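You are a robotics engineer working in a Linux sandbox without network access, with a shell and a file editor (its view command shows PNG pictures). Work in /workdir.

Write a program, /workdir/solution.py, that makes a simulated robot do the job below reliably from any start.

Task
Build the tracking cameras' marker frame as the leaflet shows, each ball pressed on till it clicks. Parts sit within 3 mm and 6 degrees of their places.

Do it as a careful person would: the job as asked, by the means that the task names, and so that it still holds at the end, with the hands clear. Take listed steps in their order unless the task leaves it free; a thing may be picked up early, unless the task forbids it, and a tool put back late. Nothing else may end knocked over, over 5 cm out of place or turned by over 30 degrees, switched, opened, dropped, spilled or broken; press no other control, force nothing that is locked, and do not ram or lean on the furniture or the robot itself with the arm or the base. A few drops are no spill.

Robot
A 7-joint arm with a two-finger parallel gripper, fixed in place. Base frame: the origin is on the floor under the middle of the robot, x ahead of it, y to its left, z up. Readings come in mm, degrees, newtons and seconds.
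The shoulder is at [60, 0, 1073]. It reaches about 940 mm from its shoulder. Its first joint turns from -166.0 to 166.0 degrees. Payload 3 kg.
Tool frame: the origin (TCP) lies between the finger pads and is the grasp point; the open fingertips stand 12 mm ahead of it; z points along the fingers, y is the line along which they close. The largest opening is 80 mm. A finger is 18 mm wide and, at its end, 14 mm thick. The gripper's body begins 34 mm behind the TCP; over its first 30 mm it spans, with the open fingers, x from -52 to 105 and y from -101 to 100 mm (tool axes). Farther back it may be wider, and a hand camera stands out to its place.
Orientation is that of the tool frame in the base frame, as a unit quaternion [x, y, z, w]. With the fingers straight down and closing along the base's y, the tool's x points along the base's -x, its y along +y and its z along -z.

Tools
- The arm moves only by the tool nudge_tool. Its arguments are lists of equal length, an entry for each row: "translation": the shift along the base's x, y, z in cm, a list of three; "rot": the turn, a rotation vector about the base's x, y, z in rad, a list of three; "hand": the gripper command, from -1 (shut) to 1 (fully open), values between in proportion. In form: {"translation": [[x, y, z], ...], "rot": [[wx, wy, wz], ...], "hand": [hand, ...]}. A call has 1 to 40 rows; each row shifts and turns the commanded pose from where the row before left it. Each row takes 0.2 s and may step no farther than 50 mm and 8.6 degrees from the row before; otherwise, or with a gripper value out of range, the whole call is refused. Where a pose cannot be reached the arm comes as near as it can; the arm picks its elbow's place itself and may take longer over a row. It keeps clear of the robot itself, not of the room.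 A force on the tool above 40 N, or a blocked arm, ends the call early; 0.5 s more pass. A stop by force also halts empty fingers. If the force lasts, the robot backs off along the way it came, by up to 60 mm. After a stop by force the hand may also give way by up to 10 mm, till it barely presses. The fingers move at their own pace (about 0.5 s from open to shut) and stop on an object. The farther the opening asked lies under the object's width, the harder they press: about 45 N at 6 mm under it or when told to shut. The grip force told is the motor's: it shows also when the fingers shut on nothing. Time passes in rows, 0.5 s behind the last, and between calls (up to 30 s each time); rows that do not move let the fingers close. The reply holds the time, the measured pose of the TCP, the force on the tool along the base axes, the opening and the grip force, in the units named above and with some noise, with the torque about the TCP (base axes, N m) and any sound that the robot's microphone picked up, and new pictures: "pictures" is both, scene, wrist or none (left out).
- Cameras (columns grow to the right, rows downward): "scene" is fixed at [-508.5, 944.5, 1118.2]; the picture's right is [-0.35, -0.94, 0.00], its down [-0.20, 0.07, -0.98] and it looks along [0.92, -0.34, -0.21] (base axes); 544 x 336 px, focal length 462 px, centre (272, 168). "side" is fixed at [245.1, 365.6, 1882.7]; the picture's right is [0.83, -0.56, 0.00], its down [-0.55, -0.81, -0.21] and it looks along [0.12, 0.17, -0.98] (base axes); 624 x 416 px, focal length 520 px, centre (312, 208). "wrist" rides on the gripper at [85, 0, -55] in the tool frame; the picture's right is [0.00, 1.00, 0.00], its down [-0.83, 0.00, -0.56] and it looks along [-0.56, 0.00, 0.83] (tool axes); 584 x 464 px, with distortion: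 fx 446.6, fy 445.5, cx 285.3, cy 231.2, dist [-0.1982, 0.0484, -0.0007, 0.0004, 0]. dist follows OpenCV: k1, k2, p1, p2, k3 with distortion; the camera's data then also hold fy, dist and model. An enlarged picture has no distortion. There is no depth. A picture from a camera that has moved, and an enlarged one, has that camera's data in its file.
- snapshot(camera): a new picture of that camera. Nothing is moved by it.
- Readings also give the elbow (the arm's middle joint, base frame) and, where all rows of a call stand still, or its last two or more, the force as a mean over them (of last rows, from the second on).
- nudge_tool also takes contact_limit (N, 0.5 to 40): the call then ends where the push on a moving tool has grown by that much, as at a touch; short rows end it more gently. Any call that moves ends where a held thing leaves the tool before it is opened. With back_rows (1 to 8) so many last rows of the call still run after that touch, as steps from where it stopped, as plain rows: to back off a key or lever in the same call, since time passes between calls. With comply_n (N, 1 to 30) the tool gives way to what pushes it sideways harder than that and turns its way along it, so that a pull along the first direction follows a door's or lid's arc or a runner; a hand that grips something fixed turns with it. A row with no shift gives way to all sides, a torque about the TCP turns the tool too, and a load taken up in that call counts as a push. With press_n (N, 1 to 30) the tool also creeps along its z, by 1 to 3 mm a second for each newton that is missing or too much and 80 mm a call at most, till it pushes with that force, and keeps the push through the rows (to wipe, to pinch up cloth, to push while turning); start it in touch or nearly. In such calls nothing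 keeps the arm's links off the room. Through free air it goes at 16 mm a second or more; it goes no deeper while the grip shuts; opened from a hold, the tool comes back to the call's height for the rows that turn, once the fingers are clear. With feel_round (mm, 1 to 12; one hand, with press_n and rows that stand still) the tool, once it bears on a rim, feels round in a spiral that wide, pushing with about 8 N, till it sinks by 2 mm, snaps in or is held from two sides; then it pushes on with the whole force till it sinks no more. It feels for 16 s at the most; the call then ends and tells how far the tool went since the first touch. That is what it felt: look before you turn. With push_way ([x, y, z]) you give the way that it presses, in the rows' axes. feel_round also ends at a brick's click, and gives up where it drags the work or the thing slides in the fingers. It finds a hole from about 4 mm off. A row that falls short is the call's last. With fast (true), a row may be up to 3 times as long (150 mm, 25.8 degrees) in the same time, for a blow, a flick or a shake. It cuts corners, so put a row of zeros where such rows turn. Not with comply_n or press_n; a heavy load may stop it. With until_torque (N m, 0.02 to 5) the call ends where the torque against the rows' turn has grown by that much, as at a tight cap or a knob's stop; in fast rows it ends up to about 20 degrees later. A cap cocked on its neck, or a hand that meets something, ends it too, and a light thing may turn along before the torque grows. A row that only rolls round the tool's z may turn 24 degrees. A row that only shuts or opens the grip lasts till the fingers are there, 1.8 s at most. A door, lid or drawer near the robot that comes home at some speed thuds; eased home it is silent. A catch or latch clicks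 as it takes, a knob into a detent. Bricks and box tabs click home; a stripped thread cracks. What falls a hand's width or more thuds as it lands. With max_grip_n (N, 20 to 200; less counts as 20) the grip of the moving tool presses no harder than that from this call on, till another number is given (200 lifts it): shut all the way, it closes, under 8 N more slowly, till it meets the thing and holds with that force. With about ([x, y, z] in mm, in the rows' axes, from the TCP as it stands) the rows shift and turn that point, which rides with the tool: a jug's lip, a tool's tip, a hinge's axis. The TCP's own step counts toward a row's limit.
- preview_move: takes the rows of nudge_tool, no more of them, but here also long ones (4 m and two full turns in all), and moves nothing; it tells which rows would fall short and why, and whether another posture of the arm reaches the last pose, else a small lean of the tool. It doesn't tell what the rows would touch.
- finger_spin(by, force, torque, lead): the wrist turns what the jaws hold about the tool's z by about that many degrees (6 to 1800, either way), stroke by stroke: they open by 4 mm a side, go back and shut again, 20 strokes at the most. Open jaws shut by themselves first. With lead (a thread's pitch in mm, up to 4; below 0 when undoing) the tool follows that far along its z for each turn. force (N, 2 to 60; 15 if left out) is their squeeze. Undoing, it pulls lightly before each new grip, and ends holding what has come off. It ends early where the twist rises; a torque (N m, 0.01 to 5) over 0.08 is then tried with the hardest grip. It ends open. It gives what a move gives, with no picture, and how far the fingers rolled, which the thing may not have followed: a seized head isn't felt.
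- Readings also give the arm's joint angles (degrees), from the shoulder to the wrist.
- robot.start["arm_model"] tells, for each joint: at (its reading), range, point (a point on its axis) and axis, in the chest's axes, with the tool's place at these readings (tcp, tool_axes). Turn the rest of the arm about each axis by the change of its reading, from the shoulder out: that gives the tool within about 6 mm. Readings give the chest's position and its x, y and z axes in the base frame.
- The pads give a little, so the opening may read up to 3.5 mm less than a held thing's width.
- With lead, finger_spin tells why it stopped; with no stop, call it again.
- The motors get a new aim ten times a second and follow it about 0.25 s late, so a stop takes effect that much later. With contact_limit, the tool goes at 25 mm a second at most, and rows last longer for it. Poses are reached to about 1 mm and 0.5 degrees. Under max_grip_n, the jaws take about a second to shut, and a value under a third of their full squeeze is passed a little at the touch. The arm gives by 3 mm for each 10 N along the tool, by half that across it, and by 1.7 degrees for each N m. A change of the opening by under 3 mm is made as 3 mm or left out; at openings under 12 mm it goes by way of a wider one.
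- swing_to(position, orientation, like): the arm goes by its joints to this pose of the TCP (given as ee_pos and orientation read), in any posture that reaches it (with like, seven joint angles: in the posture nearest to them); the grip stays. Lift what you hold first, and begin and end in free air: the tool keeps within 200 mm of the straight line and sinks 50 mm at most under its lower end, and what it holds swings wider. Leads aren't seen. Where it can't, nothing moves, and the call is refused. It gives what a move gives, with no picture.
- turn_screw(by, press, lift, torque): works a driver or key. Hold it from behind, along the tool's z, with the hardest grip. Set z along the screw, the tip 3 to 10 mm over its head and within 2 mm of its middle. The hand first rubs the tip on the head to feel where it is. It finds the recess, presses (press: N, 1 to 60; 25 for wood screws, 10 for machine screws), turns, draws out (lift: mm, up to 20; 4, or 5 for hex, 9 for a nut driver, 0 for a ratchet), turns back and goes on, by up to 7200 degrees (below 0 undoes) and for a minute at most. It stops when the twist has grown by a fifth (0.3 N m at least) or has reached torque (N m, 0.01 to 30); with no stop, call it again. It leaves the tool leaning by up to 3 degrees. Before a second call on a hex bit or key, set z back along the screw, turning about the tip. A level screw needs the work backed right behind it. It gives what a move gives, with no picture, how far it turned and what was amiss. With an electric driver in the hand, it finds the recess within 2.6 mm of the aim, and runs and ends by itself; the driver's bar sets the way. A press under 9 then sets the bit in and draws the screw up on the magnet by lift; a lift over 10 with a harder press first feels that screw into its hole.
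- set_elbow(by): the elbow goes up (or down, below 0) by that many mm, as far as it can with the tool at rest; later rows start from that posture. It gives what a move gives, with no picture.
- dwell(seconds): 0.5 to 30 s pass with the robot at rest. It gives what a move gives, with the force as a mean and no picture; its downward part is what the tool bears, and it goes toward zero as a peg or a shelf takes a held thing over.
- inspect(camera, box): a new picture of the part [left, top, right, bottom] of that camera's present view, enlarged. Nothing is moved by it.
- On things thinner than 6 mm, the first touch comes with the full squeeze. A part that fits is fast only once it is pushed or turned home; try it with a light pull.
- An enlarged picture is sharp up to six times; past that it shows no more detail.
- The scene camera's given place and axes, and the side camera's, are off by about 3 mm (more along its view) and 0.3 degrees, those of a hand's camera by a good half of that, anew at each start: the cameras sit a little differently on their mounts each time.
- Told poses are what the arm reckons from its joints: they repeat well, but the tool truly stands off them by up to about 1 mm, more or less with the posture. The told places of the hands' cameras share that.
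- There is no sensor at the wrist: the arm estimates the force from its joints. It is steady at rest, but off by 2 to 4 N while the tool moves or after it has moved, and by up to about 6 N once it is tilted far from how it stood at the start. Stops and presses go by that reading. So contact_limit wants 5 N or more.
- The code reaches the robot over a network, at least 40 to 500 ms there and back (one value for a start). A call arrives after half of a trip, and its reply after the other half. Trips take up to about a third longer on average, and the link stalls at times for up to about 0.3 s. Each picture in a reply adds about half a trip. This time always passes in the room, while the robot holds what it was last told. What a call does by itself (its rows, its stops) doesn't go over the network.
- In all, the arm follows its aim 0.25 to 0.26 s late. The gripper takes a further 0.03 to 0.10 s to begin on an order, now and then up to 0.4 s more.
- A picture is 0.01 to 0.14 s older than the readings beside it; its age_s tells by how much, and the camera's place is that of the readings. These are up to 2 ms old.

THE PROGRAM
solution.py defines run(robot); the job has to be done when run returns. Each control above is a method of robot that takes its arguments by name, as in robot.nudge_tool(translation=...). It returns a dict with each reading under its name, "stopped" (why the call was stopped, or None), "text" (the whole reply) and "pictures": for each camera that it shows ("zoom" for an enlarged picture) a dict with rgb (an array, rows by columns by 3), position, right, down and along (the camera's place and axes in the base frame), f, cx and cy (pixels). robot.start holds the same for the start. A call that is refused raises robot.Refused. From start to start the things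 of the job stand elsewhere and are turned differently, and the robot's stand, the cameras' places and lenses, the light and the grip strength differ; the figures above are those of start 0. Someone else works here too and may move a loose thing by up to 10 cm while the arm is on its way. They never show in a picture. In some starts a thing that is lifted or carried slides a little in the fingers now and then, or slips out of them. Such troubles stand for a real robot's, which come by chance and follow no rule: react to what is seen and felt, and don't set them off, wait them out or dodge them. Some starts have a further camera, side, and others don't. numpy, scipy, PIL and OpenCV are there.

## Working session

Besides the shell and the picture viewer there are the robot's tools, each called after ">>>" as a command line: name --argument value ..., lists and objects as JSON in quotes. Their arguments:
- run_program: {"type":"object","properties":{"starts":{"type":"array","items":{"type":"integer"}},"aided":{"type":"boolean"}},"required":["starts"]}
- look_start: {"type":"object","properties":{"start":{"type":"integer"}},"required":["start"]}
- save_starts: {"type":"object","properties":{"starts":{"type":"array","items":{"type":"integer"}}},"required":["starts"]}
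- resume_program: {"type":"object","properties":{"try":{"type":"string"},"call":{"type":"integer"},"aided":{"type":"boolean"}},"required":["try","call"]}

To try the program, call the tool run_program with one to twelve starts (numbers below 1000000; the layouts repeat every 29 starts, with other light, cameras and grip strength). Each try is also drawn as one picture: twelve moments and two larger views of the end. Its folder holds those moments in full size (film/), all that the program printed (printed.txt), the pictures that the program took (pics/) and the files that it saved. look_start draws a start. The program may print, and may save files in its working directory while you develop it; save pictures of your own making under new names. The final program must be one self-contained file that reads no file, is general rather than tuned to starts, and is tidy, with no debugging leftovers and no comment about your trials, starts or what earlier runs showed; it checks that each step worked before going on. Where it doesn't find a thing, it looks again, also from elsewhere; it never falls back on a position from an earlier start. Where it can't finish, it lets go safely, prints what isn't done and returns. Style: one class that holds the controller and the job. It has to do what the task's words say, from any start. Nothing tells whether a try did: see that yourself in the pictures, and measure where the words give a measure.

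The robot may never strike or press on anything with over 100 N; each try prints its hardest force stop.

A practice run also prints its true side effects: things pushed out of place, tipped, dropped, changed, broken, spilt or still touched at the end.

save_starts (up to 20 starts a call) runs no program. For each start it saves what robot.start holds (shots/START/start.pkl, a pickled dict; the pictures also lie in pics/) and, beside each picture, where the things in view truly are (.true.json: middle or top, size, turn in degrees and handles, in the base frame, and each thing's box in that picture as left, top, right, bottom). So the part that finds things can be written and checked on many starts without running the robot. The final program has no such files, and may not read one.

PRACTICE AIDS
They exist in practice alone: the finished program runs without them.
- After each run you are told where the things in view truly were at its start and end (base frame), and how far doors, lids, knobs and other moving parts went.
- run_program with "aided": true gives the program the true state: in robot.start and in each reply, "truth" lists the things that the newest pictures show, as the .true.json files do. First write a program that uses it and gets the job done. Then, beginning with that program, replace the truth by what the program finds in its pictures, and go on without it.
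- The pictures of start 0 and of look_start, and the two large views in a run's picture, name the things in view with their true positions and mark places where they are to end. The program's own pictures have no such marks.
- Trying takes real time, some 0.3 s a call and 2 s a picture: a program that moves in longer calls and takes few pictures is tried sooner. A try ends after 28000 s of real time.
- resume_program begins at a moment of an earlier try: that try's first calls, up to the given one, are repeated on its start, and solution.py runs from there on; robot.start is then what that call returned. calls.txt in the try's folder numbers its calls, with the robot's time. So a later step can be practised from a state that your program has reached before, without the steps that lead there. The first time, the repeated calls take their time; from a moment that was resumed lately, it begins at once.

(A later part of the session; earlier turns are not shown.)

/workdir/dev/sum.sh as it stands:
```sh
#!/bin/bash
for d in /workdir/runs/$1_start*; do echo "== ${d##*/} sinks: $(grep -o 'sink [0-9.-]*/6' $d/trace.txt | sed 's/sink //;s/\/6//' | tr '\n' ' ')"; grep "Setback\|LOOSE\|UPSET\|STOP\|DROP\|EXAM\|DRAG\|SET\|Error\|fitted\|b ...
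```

>>> run_program --starts '[104,102,111,112,113,114,115,116,117,118,119,120]'

```text
start 104: the program ran to its end; ended at 700 s after 461 calls; force stops 0; side effects: none; picture: runs/031_start104/film.png
truly, at the start (base frame, mm): corner block middle [485.0, 531.0, 784.0], turned -81.0 degrees; red arm middle [191.0, 707.0, 784.0], turned -169.0 degrees; green arm middle [410.0, 646.0, 784.0], turned 141.0 degrees; green post middle [630.0, 305.0, 823.0], turned -59.0 degrees; blue post middle [659.0, 258.0, 838.0], turned -59.0 degrees; red post middle [609.0, 566.0, 805.0], turned -47.0 degrees; marker ball middle [635.0, 180.0, 811.0], turned -59.0 degrees; marker ball middle [607.0, 227.0, 811.0], turned -59.0 degrees; marker ball middle [579.0, 275.0, 811.0], turned -59.0 degrees
truly, at the end (base frame, mm): corner block middle [384.0, 511.0, 784.0], turned -68.0 degrees; red arm middle [424.0, 412.0, 784.0], turned -68.0 degrees; green arm middle [465.0, 544.0, 784.0], turned 22.0 degrees; green post middle [511.0, 561.0, 821.0], turned -53.0 degrees; blue post middle [384.0, 512.0, 836.0], turned -52.0 degrees; red post middle [450.0, 347.0, 809.0], turned 35.0 degrees; marker ball middle [384.0, 512.0, 904.0], turned -53.0 degrees; marker ball middle [450.0, 347.0, 849.0], turned -68.0 degrees; marker ball middle [511.0, 561.0, 874.0], turned -68.0 degrees; marker holder middle [633.0, 243.0, 788.0], turned -59.0 degrees; charging plug middle [595.0, 647.0, 778.0], turned 141.0 degrees
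The frame is built.
cpu 121

start 102: the program ran to its end; ended at 684 s after 456 calls; force stops 0; side effects: none; picture: runs/031_start102/film.png
truly, at the start (base frame, mm): corner block middle [391.0, 605.0, 784.0], turned 20.0 degrees; red arm middle [111.0, 745.0, 784.0], turned 149.0 degrees; green arm middle [215.0, 572.0, 784.0], turned -70.0 degrees; green post middle [453.0, 489.0, 823.0], turned -28.0 degrees; blue post middle [501.0, 463.0, 838.0], turned -28.0 degrees; red post middle [313.0, 568.0, 805.0], turned 83.0 degrees; marker ball middle [522.0, 385.0, 811.0], turned -28.0 degrees; marker ball middle [473.0, 410.0, 811.0], turned -28.0 degrees; marker ball middle [425.0, 436.0, 811.0], turned -28.0 degrees; marker holder middle [487.0, 437.0, 788.0], turned -28.0 degrees
truly, at the end (base frame, mm): corner block middle [273.0, 705.0, 784.0], turned 169.0 degrees; red arm middle [168.0, 725.0, 784.0], turned 169.0 degrees; green arm middle [257.0, 620.0, 784.0], turned -101.0 degrees; green post middle [247.0, 573.0, 821.0], turned -41.0 degrees; blue post middle [273.0, 706.0, 836.0], turned -25.0 degrees; red post middle [101.0, 739.0, 809.0], turned 101.0 degrees; marker ball middle [101.0, 739.0, 849.0], turned -11.0 degrees; marker ball middle [247.0, 573.0, 874.0], turned -11.0 degrees; marker ball middle [273.0, 706.0, 904.0], turned -26.0 degrees; leaflet middle [296.0, 976.0, 907.0], turned -33.0 degrees; charging plug middle [453.0, 718.0, 778.0], turned 141.0 degrees
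The frame is built.
cpu 87

start 111: the program ran to its end; ended at 746 s after 474 calls; force stops 0; side effects: none; picture: runs/031_start111/film.png
truly, at the start (base frame, mm): corner block middle [346.0, 497.0, 784.0], turned -130.0 degrees; red arm middle [405.0, 571.0, 784.0], turned -38.0 degrees; green arm middle [297.0, 723.0, 784.0], turned 121.0 degrees; green post middle [619.0, 341.0, 823.0], turned -40.0 degrees; blue post middle [661.0, 306.0, 838.0], turned -40.0 degrees; red post middle [587.0, 437.0, 805.0], turned 32.0 degrees; marker ball middle [665.0, 224.0, 811.0], turned -40.0 degrees; marker ball middle [623.0, 260.0, 811.0], turned -40.0 degrees; marker ball middle [581.0, 295.0, 811.0], turned -40.0 degrees
truly, at the end (base frame, mm): corner block middle [334.0, 496.0, 784.0], turned -44.0 degrees; red arm middle [411.0, 422.0, 784.0], turned -44.0 degrees; green arm middle [395.0, 559.0, 784.0], turned 46.0 degrees; green post middle [429.0, 594.0, 821.0], turned -44.0 degrees; blue post middle [334.0, 496.0, 836.0], turned -44.0 degrees; red post middle [461.0, 374.0, 809.0], turned 34.0 degrees; marker ball middle [461.0, 374.0, 849.0], turned -44.0 degrees; marker ball middle [334.0, 496.0, 904.0], turned -29.0 degrees; marker ball middle [429.0, 594.0, 874.0], turned -44.0 degrees; marker holder middle [642.0, 283.0, 788.0], turned -40.0 degrees; charging plug middle [559.0, 683.0, 778.0], turned 141.0 degrees
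Setback: the block is not where it was.
The frame is built.
cpu 134

start 112: the program ran to its end; ended at 1044 s after 870 calls; force stops 0; side effects: none; picture: runs/031_start112/film.png
truly, at the start (base frame, mm): corner block middle [586.0, 493.0, 784.0], turned -178.0 degrees; red arm middle [351.0, 645.0, 784.0], turned 112.0 degrees; green arm middle [436.0, 536.0, 784.0], turned -121.0 degrees; green post middle [685.0, 352.0, 823.0], turned -49.0 degrees; blue post middle [722.0, 310.0, 838.0], turned -49.0 degrees; red post middle [800.0, 318.0, 805.0], turned -56.0 degrees; marker ball middle [712.0, 230.0, 811.0], turned -49.0 degrees; marker ball middle [676.0, 271.0, 811.0], turned -49.0 degrees; marker ball middle [640.0, 313.0, 811.0], turned -49.0 degrees
truly, at the end (base frame, mm): corner block middle [607.0, 515.0, 784.0], turned 142.0 degrees; red arm middle [524.0, 582.0, 784.0], turned 141.0 degrees; green arm middle [553.0, 447.0, 784.0], turned -128.0 degrees; green post middle [523.0, 408.0, 821.0], turned -69.0 degrees; blue post middle [608.0, 515.0, 836.0], turned -53.0 degrees; red post middle [470.0, 624.0, 809.0], turned -65.0 degrees; marker ball middle [523.0, 408.0, 874.0], turned -53.0 degrees; marker ball middle [470.0, 624.0, 849.0], turned -54.0 degrees; marker ball middle [608.0, 515.0, 904.0], turned -39.0 degrees; leaflet middle [512.0, 890.0, 907.0], turned -35.0 degrees; charging plug middle [701.0, 683.0, 778.0], turned 141.0 degrees
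Setback: the green arm has left the fingers.
Setback: the red post does not go into the red arm.
The frame is built.
cpu 156

start 113: the program ran to its end; ended at 768 s after 499 calls; force stops 0; side effects: none; picture: runs/031_start113/film.png
truly, at the start (base frame, mm): corner block middle [509.0, 589.0, 784.0], turned 11.0 degrees; red arm middle [291.0, 589.0, 784.0], turned -33.0 degrees; green arm middle [351.0, 754.0, 784.0], turned -27.0 degrees; green post middle [698.0, 425.0, 823.0], turned -20.0 degrees; blue post middle [749.0, 406.0, 838.0], turned -20.0 degrees; red post middle [536.0, 423.0, 805.0], turned 155.0 degrees; marker ball middle [781.0, 331.0, 811.0], turned -20.0 degrees; marker ball middle [729.0, 350.0, 811.0], turned -20.0 degrees; marker ball middle [677.0, 368.0, 811.0], turned -20.0 degrees
truly, at the end (base frame, mm): corner block middle [450.0, 587.0, 784.0], turned 157.0 degrees; red arm middle [352.0, 629.0, 784.0], turned 157.0 degrees; green arm middle [416.0, 507.0, 784.0], turned -113.0 degrees; green post middle [396.0, 462.0, 821.0], turned -23.0 degrees; blue post middle [450.0, 587.0, 836.0], turned -23.0 degrees; red post middle [289.0, 656.0, 809.0], turned 162.0 degrees; marker ball middle [289.0, 656.0, 849.0], turned -38.0 degrees; marker ball middle [396.0, 462.0, 874.0], turned -23.0 degrees; marker ball middle [450.0, 587.0, 904.0], turned -24.0 degrees; leaflet middle [469.0, 903.0, 907.0], turned -47.0 degrees; charging plug middle [630.0, 683.0, 778.0], turned 141.0 degrees
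The frame is built.
cpu 114

start 114: the program ran to its end; ended at 557 s after 436 calls; force stops 0; side effects: none; picture: runs/031_start114/film.png
truly, at the start (base frame, mm): corner block middle [450.0, 555.0, 784.0], turned -62.0 degrees; red arm middle [199.0, 765.0, 784.0], turned 9.0 degrees; green arm middle [370.0, 683.0, 784.0], turned 17.0 degrees; green post middle [583.0, 458.0, 823.0], turned -72.0 degrees; blue post middle [599.0, 405.0, 838.0], turned -72.0 degrees; red post middle [722.0, 341.0, 805.0], turned 50.0 degrees; marker ball middle [559.0, 335.0, 811.0], turned -72.0 degrees; marker ball middle [542.0, 387.0, 811.0], turned -72.0 degrees; marker ball middle [525.0, 440.0, 811.0], turned -72.0 degrees; marker holder middle [571.0, 396.0, 788.0], turned -72.0 degrees
truly, at the end (base frame, mm): corner block middle [388.0, 534.0, 784.0], turned -2.0 degrees; red arm middle [495.0, 531.0, 784.0], turned -2.0 degrees; green arm middle [391.0, 622.0, 784.0], turned 88.0 degrees; green post middle [392.0, 671.0, 821.0], turned -78.0 degrees; blue post middle [388.0, 534.0, 836.0], turned -77.0 degrees; red post middle [564.0, 529.0, 809.0], turned 33.0 degrees; marker ball middle [392.0, 671.0, 874.0], turned -32.0 degrees; marker ball middle [564.0, 529.0, 849.0], turned -77.0 degrees; marker ball middle [388.0, 534.0, 904.0], turned -77.0 degrees; marker holder middle [571.0, 396.0, 788.0], turned -72.0 degrees; charging plug middle [594.0, 718.0, 778.0], turned 141.0 degrees; black charging lead middle [828.0, 746.0, 777.0]
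The frame is built.
cpu 92

start 115: the program ran to its end; ended at 695 s after 491 calls; force stops 0; side effects: none; picture: runs/031_start115/film.png
truly, at the start (base frame, mm): corner block middle [295.0, 480.0, 784.0], turned -34.0 degrees; red arm middle [130.0, 715.0, 784.0], turned -178.0 degrees; green arm middle [289.0, 641.0, 784.0], turned 143.0 degrees; green post middle [562.0, 316.0, 823.0], turned -60.0 degrees; blue post middle [589.0, 268.0, 838.0], turned -60.0 degrees; red post middle [485.0, 513.0, 805.0], turned -112.0 degrees; marker ball middle [564.0, 191.0, 811.0], turned -60.0 degrees; marker ball middle [537.0, 238.0, 811.0], turned -60.0 degrees; marker ball middle [509.0, 286.0, 811.0], turned -60.0 degrees
truly, at the end (base frame, mm): corner block middle [314.0, 460.0, 784.0], turned -8.0 degrees; red arm middle [419.0, 443.0, 784.0], turned -9.0 degrees; green arm middle [327.0, 545.0, 784.0], turned 82.0 degrees; green post middle [333.0, 594.0, 821.0], turned -53.0 degrees; blue post middle [314.0, 459.0, 836.0], turned -54.0 degrees; red post middle [487.0, 433.0, 809.0], turned -106.0 degrees; marker ball middle [314.0, 459.0, 904.0], turned -84.0 degrees; marker ball middle [333.0, 594.0, 874.0], turned -84.0 degrees; marker ball middle [487.0, 433.0, 849.0], turned -56.0 degrees; marker holder middle [563.0, 253.0, 788.0], turned -60.0 degrees; charging plug middle [524.0, 648.0, 778.0], turned 141.0 degrees; black charging lead middle [757.0, 675.0, 777.0]
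The frame is built.
cpu 131

start 116: the program ran to its end; ended at 579 s after 415 calls; force stops 0; side effects: none; picture: runs/031_start116/film.png
truly, at the start (base frame, mm): corner block middle [337.0, 597.0, 784.0], turned -24.0 degrees; red arm middle [214.0, 697.0, 784.0], turned -82.0 degrees; green arm middle [396.0, 721.0, 784.0], turned -33.0 degrees; green post middle [530.0, 498.0, 823.0], turned -61.0 degrees; blue post middle [557.0, 450.0, 838.0], turned -61.0 degrees; red post middle [641.0, 303.0, 805.0], turned -98.0 degrees; marker ball middle [531.0, 373.0, 811.0], turned -61.0 degrees; marker ball middle [504.0, 421.0, 811.0], turned -61.0 degrees; marker ball middle [477.0, 469.0, 811.0], turned -61.0 degrees; marker holder middle [530.0, 436.0, 788.0], turned -61.0 degrees
truly, at the end (base frame, mm): corner block middle [334.0, 578.0, 784.0], turned 2.0 degrees; red arm middle [441.0, 583.0, 784.0], turned 2.0 degrees; green arm middle [331.0, 666.0, 784.0], turned 93.0 degrees; green post middle [329.0, 715.0, 821.0], turned -58.0 degrees; blue post middle [335.0, 578.0, 836.0], turned -57.0 degrees; red post middle [510.0, 586.0, 809.0], turned -96.0 degrees; marker ball middle [510.0, 586.0, 849.0], turned -57.0 degrees; marker ball middle [329.0, 715.0, 874.0], turned -27.0 degrees; marker ball middle [335.0, 578.0, 904.0], turned -72.0 degrees; marker holder middle [530.0, 436.0, 788.0], turned -61.0 degrees; charging plug middle [559.0, 754.0, 778.0], turned 141.0 degrees; black charging lead middle [793.0, 781.0, 777.0]; leaflet middle [393.0, 975.0, 907.0], turned -39.0 degrees
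The frame is built.
cpu 89

start 117: the program ran to its end; ended at 651 s after 469 calls; force stops 0; side effects: none; picture: runs/031_start117/film.png
truly, at the start (base frame, mm): corner block middle [473.0, 378.0, 784.0], turned 56.0 degrees; red arm middle [279.0, 519.0, 784.0], turned 147.0 degrees; green arm middle [485.0, 516.0, 784.0], turned -48.0 degrees; green post middle [689.0, 343.0, 823.0], turned -10.0 degrees; blue post middle [743.0, 334.0, 838.0], turned -10.0 degrees; red post middle [633.0, 116.0, 805.0], turned 73.0 degrees; marker ball middle [787.0, 265.0, 811.0], turned -10.0 degrees; marker ball middle [733.0, 275.0, 811.0], turned -10.0 degrees; marker ball middle [679.0, 284.0, 811.0], turned -10.0 degrees
truly, at the end (base frame, mm): corner block middle [455.0, 356.0, 784.0], turned 43.0 degrees; red arm middle [532.0, 430.0, 784.0], turned 44.0 degrees; green arm middle [396.0, 420.0, 784.0], turned 133.0 degrees; green post middle [363.0, 455.0, 821.0], turned -16.0 degrees; blue post middle [455.0, 355.0, 836.0], turned -13.0 degrees; red post middle [581.0, 478.0, 809.0], turned 73.0 degrees; marker ball middle [363.0, 455.0, 874.0], turned -32.0 degrees; marker ball middle [581.0, 478.0, 849.0], turned -16.0 degrees; marker ball middle [455.0, 355.0, 904.0], turned -32.0 degrees; charging plug middle [594.0, 577.0, 778.0], turned 141.0 degrees; marker holder middle [738.0, 304.0, 788.0], turned -10.0 degrees; black charging lead middle [828.0, 604.0, 777.0]; leaflet middle [434.0, 824.0, 907.0], turned -60.0 degrees
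Setback: the fingers did not get down to the red arm.
The frame is built.
cpu 119

start 118: the program ran to its end; ended at 663 s after 451 calls; force stops 0; side effects: none; picture: runs/031_start118/film.png
truly, at the start (base frame, mm): corner block middle [555.0, 484.0, 784.0], turned -168.0 degrees; red arm middle [170.0, 705.0, 784.0], turned 129.0 degrees; green arm middle [352.0, 488.0, 784.0], turned -67.0 degrees; green post middle [578.0, 306.0, 823.0], turned -46.0 degrees; blue post middle [616.0, 266.0, 838.0], turned -46.0 degrees; red post middle [713.0, 455.0, 805.0], turned -137.0 degrees; marker ball middle [612.0, 185.0, 811.0], turned -46.0 degrees; marker ball middle [573.0, 224.0, 811.0], turned -46.0 degrees; marker ball middle [535.0, 264.0, 811.0], turned -46.0 degrees; marker holder middle [595.0, 245.0, 788.0], turned -46.0 degrees
truly, at the end (base frame, mm): corner block middle [519.0, 463.0, 784.0], turned 133.0 degrees; red arm middle [447.0, 541.0, 784.0], turned 133.0 degrees; green arm middle [456.0, 403.0, 784.0], turned -137.0 degrees; green post middle [421.0, 370.0, 821.0], turned -47.0 degrees; blue post middle [519.0, 462.0, 836.0], turned -47.0 degrees; red post middle [400.0, 591.0, 809.0], turned -124.0 degrees; marker ball middle [519.0, 462.0, 904.0], turned -47.0 degrees; marker ball middle [421.0, 370.0, 874.0], turned -32.0 degrees; marker ball middle [400.0, 591.0, 849.0], turned -47.0 degrees; charging plug middle [559.0, 683.0, 778.0], turned 141.0 degrees; leaflet middle [328.0, 879.0, 907.0], turned -56.0 degrees
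Setback: the green arm is not where it was.
The frame is built.
cpu 106

start 119: the program ran to its end; ended at 598 s after 408 calls; force stops 0; side effects: none; picture: runs/031_start119/film.png
truly, at the start (base frame, mm): corner block middle [357.0, 694.0, 784.0], turned -44.0 degrees; red arm middle [461.0, 508.0, 784.0], turned -87.0 degrees; green arm middle [237.0, 744.0, 784.0], turned -99.0 degrees; green post middle [608.0, 356.0, 823.0], turned -50.0 degrees; blue post middle [643.0, 314.0, 838.0], turned -50.0 degrees; red post middle [581.0, 485.0, 805.0], turned 82.0 degrees; marker ball middle [633.0, 234.0, 811.0], turned -50.0 degrees; marker ball middle [598.0, 276.0, 811.0], turned -50.0 degrees; marker ball middle [562.0, 318.0, 811.0], turned -50.0 degrees; marker holder middle [620.0, 295.0, 788.0], turned -50.0 degrees
truly, at the end (base frame, mm): corner block middle [337.0, 556.0, 784.0], turned -47.0 degrees; red arm middle [411.0, 477.0, 784.0], turned -47.0 degrees; green arm middle [401.0, 615.0, 784.0], turned 43.0 degrees; green post middle [436.0, 648.0, 821.0], turned -61.0 degrees; blue post middle [338.0, 555.0, 836.0], turned -47.0 degrees; red post middle [457.0, 427.0, 809.0], turned 80.0 degrees; marker ball middle [338.0, 555.0, 904.0], turned -47.0 degrees; marker ball middle [436.0, 648.0, 874.0], turned -46.0 degrees; marker ball middle [457.0, 427.0, 849.0], turned -32.0 degrees; marker holder middle [620.0, 295.0, 788.0], turned -50.0 degrees; charging plug middle [595.0, 718.0, 778.0], turned 141.0 degrees
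The frame is built.
cpu 81

start 120: the program ran to its end; ended at 759 s after 495 calls; force stops 0; side effects: none; picture: runs/031_start120/film.png
truly, at the start (base frame, mm): corner block middle [351.0, 668.0, 784.0], turned -108.0 degrees; red arm middle [176.0, 731.0, 784.0], turned -26.0 degrees; green arm middle [254.0, 828.0, 784.0], turned 2.0 degrees; green post middle [580.0, 434.0, 823.0], turned -53.0 degrees; blue post middle [614.0, 390.0, 838.0], turned -53.0 degrees; red post middle [522.0, 526.0, 805.0], turned 178.0 degrees; marker ball middle [599.0, 310.0, 811.0], turned -53.0 degrees; marker ball middle [566.0, 354.0, 811.0], turned -53.0 degrees; marker ball middle [533.0, 398.0, 811.0], turned -53.0 degrees
truly, at the end (base frame, mm): corner block middle [409.0, 632.0, 784.0], turned 168.0 degrees; red arm middle [304.0, 654.0, 784.0], turned 168.0 degrees; green arm middle [391.0, 547.0, 784.0], turned -102.0 degrees; green post middle [381.0, 499.0, 821.0], turned -56.0 degrees; blue post middle [409.0, 632.0, 836.0], turned -56.0 degrees; red post middle [237.0, 669.0, 809.0], turned -179.0 degrees; marker ball middle [237.0, 669.0, 849.0], turned -51.0 degrees; marker ball middle [381.0, 499.0, 874.0], turned -42.0 degrees; marker ball middle [409.0, 632.0, 904.0], turned -42.0 degrees; charging plug middle [524.0, 789.0, 778.0], turned 141.0 degrees; leaflet middle [406.0, 1047.0, 907.0], turned -48.0 degrees
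The frame is built.
cpu 164
```

```bash
cd /workdir; dev/sum.sh 031 130 9
```

```text
== 031_start102 sinks: 7.3 3.5 3.8 6.4 6.3 6.6 7.0 6.0 6.7 2.4 6.6 
The frame is built.
== 031_start104 sinks: 6.7 6.7 6.8 6.3 6.0 6.0 6.5 2.8 6.1 
[148 p25] DRAG green arm
The frame is built.
== 031_start111 sinks: 7.3 7.3 6.0 6.4 7.0 6.0 6.4 6.2 
Setback: the block is not where it was.
The frame is built.
== 031_start112 sinks: 6.8 6.6 6.7 6.4 7.1 6.9 7.7 7.1 6.6 6.7 6.0 6.1 6.1 6.6 6.0 6.8 7.1 6.0 6.6 6.2 3.6 2.7 2.2 2.4 3.0 6.5 
[231 p33] DROP green arm at [468.55 590.95 802.68] from (array([440., 545., 792.]), 228.6) ['stopped in row 1: the held thing left
Setback: the green arm has left the fingers.
[278 p44] EXAM green arm [434.09 538.63 785.16] yaw -120 tilt 0 cpu 6 TRUE ((0, 0, 0),)
Setback: the red post does not go into the red arm.
[695 p80] SET [369.67 644.45 775.73] False
[743 p91] EXAM red post [369.51 642.87 806.73] yaw -0 tilt 0 cpu 4 TRUE ((0, 0, 0),)
The frame is built.
== 031_start113 sinks: 7.7 2.4 6.7 7.3 7.1 6.6 6.0 7.2 6.6 
[147 p25] DRAG green arm
The frame is built.
== 031_start114 sinks: 6.4 6.3 6.7 6.8 6.3 6.7 6.5 7.2 
[166 p28]    grip red arm d [ 0.01  0.82 -1.17] [ 0.14 -0.56 -0.15] tcp [54.29 -0.31 15.77] LOOSE
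The frame is built.
== 031_start115 sinks: 6.2 6.0 6.9 6.1 7.4 6.5 6.4 2.8 6.3 
[80 p22] DRAG green arm
[245 p37] SET [268.04 549.81 774.8 ] False
[268 p40]    grip red arm d [-0.49  0.57  1.79] [-0.14  2.41 -0.05] tcp [53.3  -0.49 16.27] LOOSE
[580 p76]    grip second ball d [ 0.09 -2.43  1.03] [-6.33 -0.89  0.  ] tcp [-0.12  0.59 17.04] LOOSE
[641 p82]    grip third ball d [-0.19 -3.46  1.98] [-9.12  0.87  0.  ] tcp [-0.4   0.82 17.67] LOOSE
The frame is built.
== 031_start116 sinks: 7.6 6.6 6.0 6.0 6.9 6.2 6.5 7.1 
The frame is built.
== 031_start117 sinks: 7.3 2.7 6.1 7.3 6.2 6.1 6.1 6.6 6.3 
[149 p26]    STOP stopped in row 24: the force on the tool changed by as much as was asked; the commanded pose now lies on the row
Setback: the fingers did not get down to the red arm.
[349 p50]    UPSET blue post
[349 p50]    grip blue post d [ 18.89  16.48 -27.51] [ 9.64 -6.78 -1.01] tcp [ -5.61   2.36 119.08] LOOSE
The frame is built.
== 031_start118 sinks: 6.0 6.2 6.8 6.3 6.6 6.8 6.4 6.8 
Setback: the green arm is not where it was.
[257 p44] EXAM green arm [341.17 564.5  785.07] yaw -68 tilt 0 cpu 6 TRUE ((0, 0, 0),)
The frame is built.
== 031_start119 sinks: 6.5 7.8 7.4 6.5 6.4 6.1 7.0 6.7 
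The frame is built.
== 031_start120 sinks: 7.3 3.7 6.2 6.9 6.3 6.5 6.7 6.9 6.3 
[141 p25] DRAG green arm
[681 p80] EXAM third ball [599.3  310.93 812.58] yaw -0 tilt 0 cpu 4 TRUE ((0, 0, 0),)
The frame is built.
```

```bash
cd /workdir && sed -n '/TAKE (.red post/,$p' runs/031_start112/trace.txt | head -20 | cut -c1-150; echo ...;  sed -n '/TAKE (.third ball/,$p' runs/031_start112/trace.txt | grep "sink\|home" | cut -c1-150
```

```text
[430 p62] TAKE ('red post',) () cost 0.6 cpu 0.0 grip [ 0.  0. 34.] tilt 10 [803.03 318.66] 15 -> [470.46 625.73] 6
[434 p63]    loc red post 1 d [-2.23  0.63  0.  ] 0.00 sup 1.00 z 0.00
[441 p64]    loc red post 1 d [-0.29 -0.04  0.  ] 0.00 sup 0.96 z 0.00
[444 p64]    width 16.4 F [-2.2, 1.2, 1.6] q [  22   63    3   61   -5   46 -169]
[457 p64]    rows True 35 z 38/98 dq [ 0.  0. -0. -0.  0.  0. -0.]
[458 p65]    grip red post d [0. 0. 0.] [ 0.  0. -0.] tcp [ 0.04 -0.08 34.67] 
[458 p65]    loc red arm 1 d [-0.16  0.35  0.  ] -0.18 sup 0.98 z 0.00
[460 p66]    grip red post d [0. 0. 0.] [ 0.  0. -0.] tcp [ 0.04 -0.08 34.67] 
[460 p66]    loc red arm 1 d [0.13 0.09 0.  ] 0.04 sup 0.98 z 0.00
[461 p67]    grip red post d [0. 0. 0.] [ 0.  0. -0.] tcp [ 0.04 -0.08 34.67] 
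[461 p67]    loc red arm 1 d [ 0.16 -0.21  0.  ] -0.02 sup 0.99 z 0.00
[470 p67]    sink 7.1/6.0 lag 0.8 F [0.5, -0.4, -0.2] drift [0.2 0. ] from [-0.1   0.01  0.9 ] [0.32 0.06 0.18]
[472 p67]    sink 2.1/14.8 lag 4.7 F [-0.7, -0.8, 7.1] drift [0.  0.4]
[472 p67]    home False over 9.7 [-0.7, -0.8, 7.1] None
[475 p68]    grip red post d [0. 0. 0.] [ 0.  0. -0.] tcp [ 0.04 -0.08 34.67] 
[475 p68]    loc red arm 1 d [-0.   -0.01  0.  ] -0.03 sup 0.98 z 0.00
[481 p68]    sink 6.9/6.0 lag 0.3 F [-1.8, 0.3, 1.3] drift [0.  0.1] from [ 0.03 -0.17  0.3 ] [0.32 0.06 0.21]
[483 p68]    sink 1.9/14.4 lag 4.4 F [-1.9, -0.1, 8.7] drift [0.2 0.4]
[483 p68]    home False over 9.5 [-1.9, -0.1, 8.7] None
[485 p69]    grip red post d [0. 0. 0.] [ 0.  0. -0.] tcp [ 0.04 -0.08 34.67] 
...
[948 p114]    sink 3.6/6.0 lag 2.3 F [-0.8, 0.1, 3.5] drift [-0.4  1. ] from [-0.13 -0.03  0.41] [ 0.1   0.3  -0.07]
[966 p115]    sink 2.7/6.0 lag 1.8 F [-1.6, 1.3, 4.2] drift [-0.2 -0.7] from [-0.29  0.62 -0.19] [ 0.08  0.3  -0.07]
[984 p116]    sink 2.2/6.0 lag 2.7 F [-0.6, -1.8, 5.0] drift [0.1 0.2] from [-0.76  0.02 -0.39] [ 0.04  0.31 -0.07]
[997 p117]    sink 2.4/6.0 lag 3.1 F [-2.3, -0.8, 6.0] drift [0.3 0.3] from [-0.11 -0.07 -0.19] [-0.12  0.31 -0.06]
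[1015 p118]    sink 3.0/6.0 lag 2.3 F [-0.4, -1.7, 4.7] drift [-0.1  0.3] from [ 0.71 -0.01  0.31] [-0.19  0.31 -0.06]
[1030 p119]    sink 6.5/6.0 lag 0.3 F [-2.3, 0.5, 1.5] drift [-0.6 -0.1] from [0.19 0.06 0.01] [-0.31  0.3  -0.06]
[1038 p119]    home True over -0.5 [-2.6, -4.1, 19.7] snap
```

```bash
cd /workdir && wc -l src/*.py && cat build.sh && cat src/f_job.py | sed -n 1,420p
```

```text
  168 src/a_head.py
  222 src/b_vision.py
  263 src/c_survey.py
  110 src/d_kin.py
  146 src/e_parts.py
  824 src/f_job.py
 1733 total
#!/bin/bash
cd /workdir; cat src/[a-f]_*.py > solution.py
[ "$1" = final ] || cat dev/hook.py >> solution.py
[ "$1" = drop ] && echo "FORCE = {${2:-*POST_LENGTH, BALLS[0]}}" >> solution.py
python -m py_compile solution.py && wc -l solution.py


class FrameBuilder:
    """Finds the parts with the hand camera, plans each move round them and builds the frame."""

    def __init__(self, robot):
        self.robot = robot
        start = robot.start
        self.model, self.chest = start["arm_model"], np.array(start["chest position"])
        self.shoulder = self.chest + self.model["point"][0]
        self.held = self.grip = self.first_grip = None
        self.parts, self.built, self.astray, self.snapped = {}, set(), set(), set()
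        self.read(start)
        self.tool = self.aim = tool_poses(np.array([self.model["at"]]), self.model, self.chest)[0]
        self.lens = np.linalg.inv(self.tool) @ camera_pose(start["pictures"]["wrist"])
        self.bearing = self.bearing_of(self.tool[:3, 3])
        self.opening = 80.0
        self.mount = np.eye(4)
        self.white = self.table = self.ground = None
        self.surveys = 0
        self.surveyed = self.calibrated = self.sited = False

    # Moving

    def read(self, reply):
        self.reply = reply
        self.tool = make_pose(reply["ee_pos"], Rotation.from_quat(reply["orientation"]).as_rotvec(degrees=True))
        self.joints = np.array(reply["joint angles"])
        self.width = reply["grip_width"]
        if "snap" in str(reply.get("heard")):
            self.snapped.add(self.held)

    def bearing_of(self, point):
        x, y = (point - self.shoulder)[:2]
        return np.degrees(np.arctan2(y, x))

    def follow(self, way, **options):
        """Moves through some poses, a row for each, and tells whether nothing ended the move early."""
        legs = list(zip([self.aim, *way], way))
        self.read(self.robot.nudge_tool(
            translation=[((b - a)[:3, 3] / 10).tolist() for a, b in legs],
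            rot=[np.radians(turn_between(a, b)).tolist() for a, b in legs],
            hand=[self.opening / 40 - 1] * len(legs), pictures="none", **options))
        arrived = not self.reply["stopped"] and "out of reach" not in self.reply["text"]
        self.aim = way[-1] if arrived else self.tool
        self.check_hold()
        return arrived

    def move(self, target, step=40.0, **options):
        return self.follow(between(self.aim, target, step), **options)

    def rise(self, height, step=40.0):
        return self.move(shifted(self.aim, height * UP), step)

    def set_opening(self, opening):
        if opening != self.opening:
            self.opening = opening
            self.read(self.robot.nudge_tool(translation=[[0, 0, 0]] * 3, rot=[[0, 0, 0]] * 3,
                                            hand=[opening / 40 - 1] * 3, pictures="none"))

    def check_hold(self):
        if self.held and self.width < KINDS[kind_of(self.held)].width - 7:
            name, self.held = self.held, None
            del self.parts[name]
            self.astray.add(name)
            raise RuntimeError(f"the {name} has left the fingers")

    def bodies(self, tools):
        """The frames and boxes of the hand and of what it holds."""
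        hand = [(tools, hand_boxes(self.width))]
        return hand + [(tools @ self.grip, BOUNDS[self.held][None])] if self.held else hand

    def are_free(self, tools):
        """At which of these poses the hand and what it holds stay well clear of everything."""
        free = np.ones(len(tools), bool)
        for body in self.bodies(tools) if self.table is not None else ():
            free &= lowest(*body) > self.table + CLEARANCE - 2
            for name, points in clouds_of(self.parts, self.held).items():
                free &= gaps(*body, points) > MARGINS.get(name, 3) + 8
        return free

    def joint_way(self, joints, count):
        return tool_poses(np.linspace(self.joints, joints, count), self.model, self.chest)

    def travel(self, target):
        """Swings to a pose by the lowest free way, rising before and sinking after as needed."""
        for _ in range(12):
            ends = np.array([shifted(target, lift * UP) for lift in
                             np.arange(0, max(self.aim[2, 3] - target[2, 3], 0) + 70, 22)])
            rows, strains = postures(ends, self.shoulder)
            if np.isinf(strains).all():
                break
            for end, joints, strain in zip(ends, rows, strains):
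                if np.isfinite(strain) and self.are_free(self.joint_way(joints, 40)).all():
                    if not (self.swing(end, joints) and (end[2, 3] == target[2, 3] or self.move(target))):
                        raise RuntimeError("the hand was stopped on its way")
                    return
            if not self.rise(25):
                self.move(shifted(self.aim, -30 * heading(self.bearing_of(self.aim[:3, 3]))))
        raise RuntimeError("there is no free way for the hand")

    def swing(self, target, joints):
        """Goes by the joints, in legs so short that they keep to the checked way; tells whether it arrived."""
        rows = np.linspace(self.joints, joints, int(np.abs(joints - self.joints)[:6].max() / 45) + 2)[1:]
        return all(map(self.swing_leg, [*tool_poses(rows, self.model, self.chest)[:-1], target], rows))

    def swing_leg(self, target, joints):
        try:
            self.read(self.robot.swing_to(position=target[:3, 3].tolist(), like=joints.tolist(),
                                          orientation=Rotation.from_matrix(target[:3, :3]).as_quat().tolist()))
        except self.robot.Refused:
            return self.follow_corners([*self.joint_way(joints, 10)[1:-1], target], 40)
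        self.aim = self.tool if self.reply["stopped"] else target
        self.check_hold()
        return not self.reply["stopped"]

    def follow_corners(self, corners, step):
        way = [pose for a, b in zip([self.aim, *corners], corners) for pose in between(a, b, step)]
        return all(self.follow(way[k:k + 40]) for k in range(0, len(way), 40))

    def carry(self, target):
        """Takes the held part to a pose of the tool: gently, low, and round things rather than over them."""
        joints, strain = postures(target, self.shoulder)
        shift = (target - self.aim)[:3, 3]
        count = int(max(np.linalg.norm(shift) / 14, np.abs(joints - self.joints).max() / 7)) + 3
        line = self.joint_way(joints[0], count)
        line[0], line[-1] = self.aim, target
        line[:, :3, 3] = np.linspace(self.aim[:3, 3], target[:3, 3], len(line))
        line[:, 2, 3] += self.table + CLEARANCE - np.min([lowest(*body) for body in self.bodies(line)], 0)
        bow = np.outer(np.sin(np.linspace(0, np.pi, len(line))), np.cross(UP, shift))
        cost, way = min((self.route(line, bow * bulge) for bulge in (0, -0.15, 0.15, -0.3, 0.3, -0.5, 0.5)),
                        key=lambda route: route[0])
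        for end, pose in ((0, self.aim), (-1, target)):
            way[end, 2, 3] = max(way[end, 2, 3], pose[2, 3])
        if np.isfinite(cost + strain[0]):
            self.follow_corners(way, 18)
        self.travel(target)

    def route(self, line, detour):
        """The cost and the poses of a way beside a line, raised where something stands in it."""
        way, rises, blocked = line.copy(), np.zeros(len(line)), np.ones(len(line), bool)
        way[:, :3, 3] += detour
        while blocked.any() and rises.max() < 220:
            blocked[blocked] = ~self.are_free(way[blocked])
            rises[blocked] += 12
            way[blocked, 2, 3] += 12
        way[:, 2, 3] += maximum_filter1d(rises, 3) - rises
        room = lookup(self.ground, (way @ self.grip)[:, :3, 3])
        steps = np.linalg.norm(np.gradient(way[:, :2, 3], axis=0), axis=1)
        cost = steps @ (1 + rises / 20 + 3 * np.maximum(1 - room / 90, 0) ** 2)
        return cost if not blocked.any() and np.isfinite(postures(way, self.shoulder)[1]).all() else np.inf, way

    def sink(self, distance, give, step=1.2):
        """Lowers the tool by a distance, or till it lags so far behind its aim; tells how far it went."""
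        top, lag = self.tool[2, 3], self.tool[2, 3] - self.aim[2, 3]
        while top - self.tool[2, 3] < distance and self.tool[2, 3] - self.aim[2, 3] - lag < give:
            if not self.rise(-step):
                break
        return top - self.tool[2, 3]

    def unload(self):
        self.rise(max(self.tool[2, 3] - self.aim[2, 3] - 0.5, 0.0), step=4)

    # Seeing

    def snap(self):
        picture = self.robot.snapshot(camera="wrist")["pictures"]["wrist"]
        self.tool = camera_pose(picture) @ np.linalg.inv(self.lens)
        if self.held:
            self.parts[self.held] = self.tool @ self.grip
        return picture, self.tool, self.width

    def look(self):
        return make_view(*self.snap(), self.white, self.mount)

    def others(self, name):
        return {other: pose for other, pose in self.parts.items() if other != name}

    def match(self, name, pose, view, reach):
        """A part's pose near the expected one, and the share of its outline that the view bears out."""
        turn = play_of(name, pose)
        for span in (reach, 7) if reach > 12 else (reach,):
            pose = search(name, pose, [view], self.others(name), span, turn)
        return fit(name, pose, [view], self.others(name), (3, 3, 0, 0, 0, turn), span / 3)[:2]

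    def locate(self, name, view, again=False):
        """Measures from near where a part is; its height is known from what it rests on."""
        reaches = (3, 10, 30)[:2 + is_lying(self.parts[name]) - again]
        pose, support = max((self.match(name, self.parts[name], view, reach) for reach in reaches),
                            key=lambda found: found[1])
        doubtful = name in ARM_LENGTH and self.is_loose(name) and overhangs(view, name, pose)
        if support < (0.8 if doubtful else 0.4):
            self.astray.add(name)
            raise RuntimeError(f"the {name} is not where it was")
        self.parts[name] = pose

    def best_match(self, name, poses, views, fallen=False):
        """Of some likely poses of a part, the one that the views bear out best, or None."""
        best, best_score, others = None, 0.0, self.others(name)
        for pose in poses:
            sizes = [outline_size(view, name, pose, others) for view in views]
            pose, support = self.match(name, pose, views[np.argmax(sizes)], 9)
            if max(sizes) < 8 or name in POST_LENGTH and not shows_colour(views[np.argmax(sizes)], name, pose):
                continue
            score = support - 0.45
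            if fallen:
                turn = play_of(name, pose)
                lean = turn * (middle_of(name, pose)[2] > self.table + 15)
                pose, support, _ = fit(name, pose, views, others, (2, 2, lean, 0, 2 * lean, turn), 3)
                score = (support - 0.45) * sum(outline_size(view, name, pose, others) for view in views)
            middle = middle_of(name, pose)[None]
            if score > best_score and all(gaps(other[None], BOUNDS[n][None], middle)[0] for n, other in others.items()):
                best, best_score = pose, score
        return best

    def usual_poses(self, name, views, classes):
        poses = [] if name in BALLS else guesses(name, resting(name, self.table), views, classes)
        if is_round(name) and "holder" in self.parts:
            holder = self.parts["holder"]
            poses = [pose for pose in poses if gaps(holder[None], BOUNDS["holder"][None], pose[None, :3, 3])[0] > 5]
            poses += [holder @ make_pose(slot) for slot in HOLDER_SLOTS[kind_of(name)]]
        return poses

    def find_fallen(self, name, views, classes):
        """Looks for a part in all the ways that it may have come to rest."""
        seats = [self.parts[base] @ SEATS[name] for base in {BASES[name]} & self.parts.keys()]
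        if name in BALLS:
            pose = find_ball(views, self.table, self.ground, self.others(name))
            return self.best_match(name, seats, views) if pose is None else pose
        poses = self.usual_poses(name, views, classes)
        if name in POST_LENGTH:
            seats += poses + guesses(name, resting(name, self.table + HOLDER_HEIGHT), views, classes)
            poses = guesses(name, resting(name, self.table, LYING[name]), views, classes)
        return self.best_match(name, seats + [lean for flat in poses for lean in leanings(name, flat)], views, True)

    def find(self, name, known, views, classes):
        """A part's pose: where it was, else where such parts stand, else wherever it may have fallen."""
        astray = name in self.astray and name in BASES
        pose = self.find_fallen(name, views, classes) if astray else None
        if pose is None and name in known:
            pose = self.best_match(name, [known[name]], views)
        if pose is None and not astray:
            pose = self.best_match(name, self.usual_poses(name, views, classes), views)
        if pose is None and not astray and name in BASES:
            self.astray.add(name)
            pose = self.find_fallen(name, views, classes)
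        return right_way_round(views, name, pose) if pose is not None and name in ARM_LENGTH else pose

    def make_out_ball(self, name, views):
        """A ball's pose from near views. One on its side may roll on, so it is followed from view to view."""
        known, others = self.parts[name], self.others(name)
        spot = middle_of(name, known) * FLAT + floor_under(name, known) * UP
        standing = search(name, search(name, make_pose(spot), views, others, 24, 0), views, others, 6, 0)
        found = [(0.0, standing)] + [(0.0, level(spot, yaw) @ resting(name, 0, tilt))
                                     for tilt, yaw in lattice(BALL_TILTS, range(0, 360, 40))]
        for view, reach in zip(views[-2:], (40, 12)):
            matches = [self.match(name, pose, view, reach if is_lying(pose) else 3) for _, pose in found]
            found = sorted(((score + support - 4 * misprint(view, name, pose), pose)
                            for (score, _), (pose, support) in zip(found, matches)), key=lambda item: -item[0])[:6]
        return found[0][1] if found[0][0] > 0.7 else None

    def examine(self, name):
        """Looks closely, from two sides and from above, at how a part lies that has gone astray."""
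        self.set_opening(80.0)
        views = self.look_round(middle_of(name, self.parts[name]), 200, (10, 10, 33))
        if len(views) < 2:
            raise RuntimeError(f"the {name} is out of reach")
        pose = (self.make_out_ball(name, views) if name in BALLS
                else self.find_fallen(name, views, [classify(view.image) for view in views]))
        if pose is None:
            del self.parts[name]
            raise RuntimeError(f"the {name} cannot be made out")
        self.parts[name] = pose
        self.astray.discard(name)

    def survey(self):
        """Looks over the table from high up, from other places each time, and finds all the parts."""
        radius, tilt = ((520, 12), (560, 18), (470, 8))[self.surveys % 3]
        self.surveys += 1
        self.set_opening(80.0)
        bearings = np.linspace(max(self.bearing - 75, -95), min(self.bearing + 75, 95), 8)
        if self.bearing_of(self.tool[:3, 3]) > bearings.mean():
            bearings = bearings[::-1]
        shots = []
        for bearing in bearings:
            self.travel(hand_pose(self.shoulder + radius * heading(bearing) + 225 * UP, bearing + 180, tilt))
            shots.append(self.snap())
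        self.white = table_colour([shot[0] for shot in shots])
        self.interpret([make_view(*shot, self.white, self.mount) for shot in shots])

    def interpret(self, views):
        if not self.calibrated:
            self.table, self.parts = find_table_height(views), {}
        leaflet = find_leaflet(views, self.table)
        if leaflet is not None:
            self.parts["leaflet"] = leaflet
        elif "leaflet" not in self.parts:
            raise RuntimeError("the leaflet is not in sight")
        views = [without(view, corners_of("leaflet", self.parts["leaflet"]), 3) for view in views]
        classes = [classify(view.image) for view in views]
        known, self.parts = self.parts, {"leaflet": self.parts["leaflet"]}
        for name in sorted(("holder", "block", *BASES), key=lambda name: name in BALLS and name in self.astray):
            if name in self.built and BASES[name] in self.parts:
                pose = self.parts[BASES[name]] @ SEATS[name]
                if name in self.astray and self.best_match(name, [pose], views) is None:
                    self.built.remove(name)
            if name not in self.built or BASES[name] not in self.parts:
                pose = self.find(name, known, views, classes)
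            if pose is not None:
                self.parts[name] = pose
        missing = [name for name in MODELS if name not in self.parts]
        if missing:
            raise RuntimeError("not in sight: " + ", ".join(missing))
        self.ground = find_ground(views, self.table, self.parts)
        self.surveyed, self.sited = True, False

    def look_round(self, spot, distance, tilts):
        """Views of a spot, one for each tilt of the hand, from sides as far apart as can be reached."""
        views, seen = [], []
        inward = -heading(self.bearing_of(spot))
        for tilt in tilts:
            tools = np.array([hand_pose((0, 0, 0), yaw, tilt) for yaw in range(0, 360, 15)])
            tools[:, :3, 3] = spot - (tools @ self.lens @ [0, 0, distance, 1])[:, :3]
            tools = np.concatenate([shifted(tools, pull * inward) for pull in (0, 30, 60)])
            pulls = np.repeat([0, 1, 2], len(tools) // 3)
            apart = [sum(np.linalg.norm(turn_between(tool, other)) ** 0.5 for other in seen) for tool in tools]
            possible = (postures(tools, self.shoulder)[1] < 1.2) & self.are_free(tools)
            merits = np.where(possible, apart - 4 * pulls, -np.inf)
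            if np.isfinite(merits.max()):
                seen.append(tools[np.argmax(merits)])
                self.travel(seen[-1])
                views.append(self.look())
        return views

    def calibrate(self):
        """Finds the camera's true place on the hand, and the table's height, from views round the block."""
        views = self.look_round(middle_of("block", self.parts["block"]), 250, (30, 0) * 3)
        if len(views) < 3:
            raise RuntimeError("the block cannot be looked at")
        starts = [self.match("block", shifted(self.parts["block"], rise * UP), views[-1], 18)[0] for rise in (-9, 0, 9)]
        pose, support, mount = max((fit("block", start, views, self.others("block"), (5, 5, 8, 0, 0, 3), reach=6,
                                        camera_slack=(1, 1, 1, 0.1, 0.1, 0.1)) for start in starts),
                                   key=lambda found: found[1])
        if support < 0.45:
            raise RuntimeError("the views of the block disagree")
        self.parts = {name: shifted(part, (pose[2, 3] - self.table) * UP) for name, part in self.parts.items()}
        self.parts["block"], self.table, self.mount = pose, pose[2, 3], self.mount @ mount
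        self.calibrated, self.surveyed = True, False

    # Planning

    def is_loose(self, name):
        return name in BASES and name not in self.built

    def rooms(self, frames, boxes, clouds):
        """For each thing and each way (a row of frames), the room that the boxes leave beyond its margin."""
        return {name: gaps(frames.reshape(-1, 4, 4), boxes, points).reshape(frames.shape[:2]).min(1)
                - MARGINS.get(name, 3) for name, points in clouds.items()}

    def crowding(self, frames, boxes, clouds):
        cost = np.zeros(len(frames))
        for name, room in self.rooms(frames, boxes, clouds).items():
            clash = BLOCKED if self.is_loose(name) else np.inf
            cost += np.where(room < 0, clash, 0.6 * np.maximum(1 - room / 18, 0) ** 2)
        return cost

    def effort(self, ways, opening, clouds, swivels=SWIVELS):
        """The cost of each way (a row of tool poses) for the arm and the hand."""
        boxes, tools = hand_boxes(opening), ways.reshape(-1, 4, 4)
        joints, strain = postures(tools, self.shoulder, swivels)
        strain[lowest(tools, boxes) < self.table + 0.5] = np.inf
        cost = strain.reshape(ways.shape[:2]).max(1)
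        cost[(np.abs(np.diff(joints.reshape(*ways.shape[:2], 7), axis=1)) > 90).any((1, 2))] = np.inf
        possible = np.isfinite(cost)
        cost[possible] = np.maximum(cost[possible], postures(shifted(ways[possible, 0], HOVER * UP), self.shoulder)[1])
        possible = np.isfinite(cost)
        cost[possible] += self.crowding(ways[possible], boxes, clouds)
        wrists = (tools @ levels(-joints[:, 4:] * UP, 0)).reshape(ways.shape)
        possible = np.isfinite(cost)
        cost[possible] += self.crowding(wrists[possible], WRIST_LINK, clouds)
        return cost

    def efforts(self, name, poses, grips, clouds):
        ways = (poses[:, None] @ grips).reshape(-1, 1, 4, 4)
        return self.effort(ways, opening_for(name, poses[0]), clouds).reshape(len(poses), -1)

    def plan(self, name, parts, goals, goal_costs, anyhow=False):
        """The cheapest way to take a part and to set it down at one of the goals."""
        clouds, starts = clouds_of(parts, name), spun(name, parts[name])
        grips, costs = grips_of(name, parts[name], anyhow)
        takes = self.efforts(name, starts, grips, clouds)
        best = np.argsort(costs + takes.min(0))[:40]
        grips, costs, takes = grips[best], costs[best], takes[:, best]
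        puts = self.efforts(name, goals, grips, clouds) + goal_costs[:, None]
        twists = (3 - np.einsum("sij,gij->sg", starts[:, :3, :3], goals[:, :3, :3])) / 8
        costs = costs + takes[:, None] + puts + twists[..., None]
        start, goal, grip = np.unravel_index(np.argmin(costs), costs.shape)
        return Plan(costs.min(), grips[grip], np.array([starts[start], goals[goal]]))

    def plan_fitting(self, name, parts):
        goals = spun(name, parts[BASES[name]] @ SEATS[name])
        outward = (goals[0] - parts["block"])[:3, 3] * FLAT
        against_arm = np.maximum(goals[:, :3, 0] @ outward / (np.linalg.norm(outward) + 10) - 0.4, 0)
        crowding = self.crowding(goals[:1, None], BOUNDS[name][None], clouds_of(parts, name, BASES[name]))
        return self.plan(name, parts, goals, crowding + 4 * against_arm * is_round(name))

    def outlook(self, site):
        """The cost of building the frame with the block at a site."""
        parts, cost = {**self.parts, "block": site}, 0.0
        for name, base in BASES.items():
            step = self.plan_fitting(name, parts).cost
            if np.isinf(step) and name in ARM_LENGTH:
                step = BLOCKED + self.plan_drag(name, parts).cost
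            cost += min(step, 4 * BLOCKED)
            parts[name] = parts[base] @ SEATS[name]
        return cost

    def places(self, name, reach, turns, outline):
        """Level poses round a part at which an outline lies on the table, with their costs."""
        pose = self.parts[name]
```

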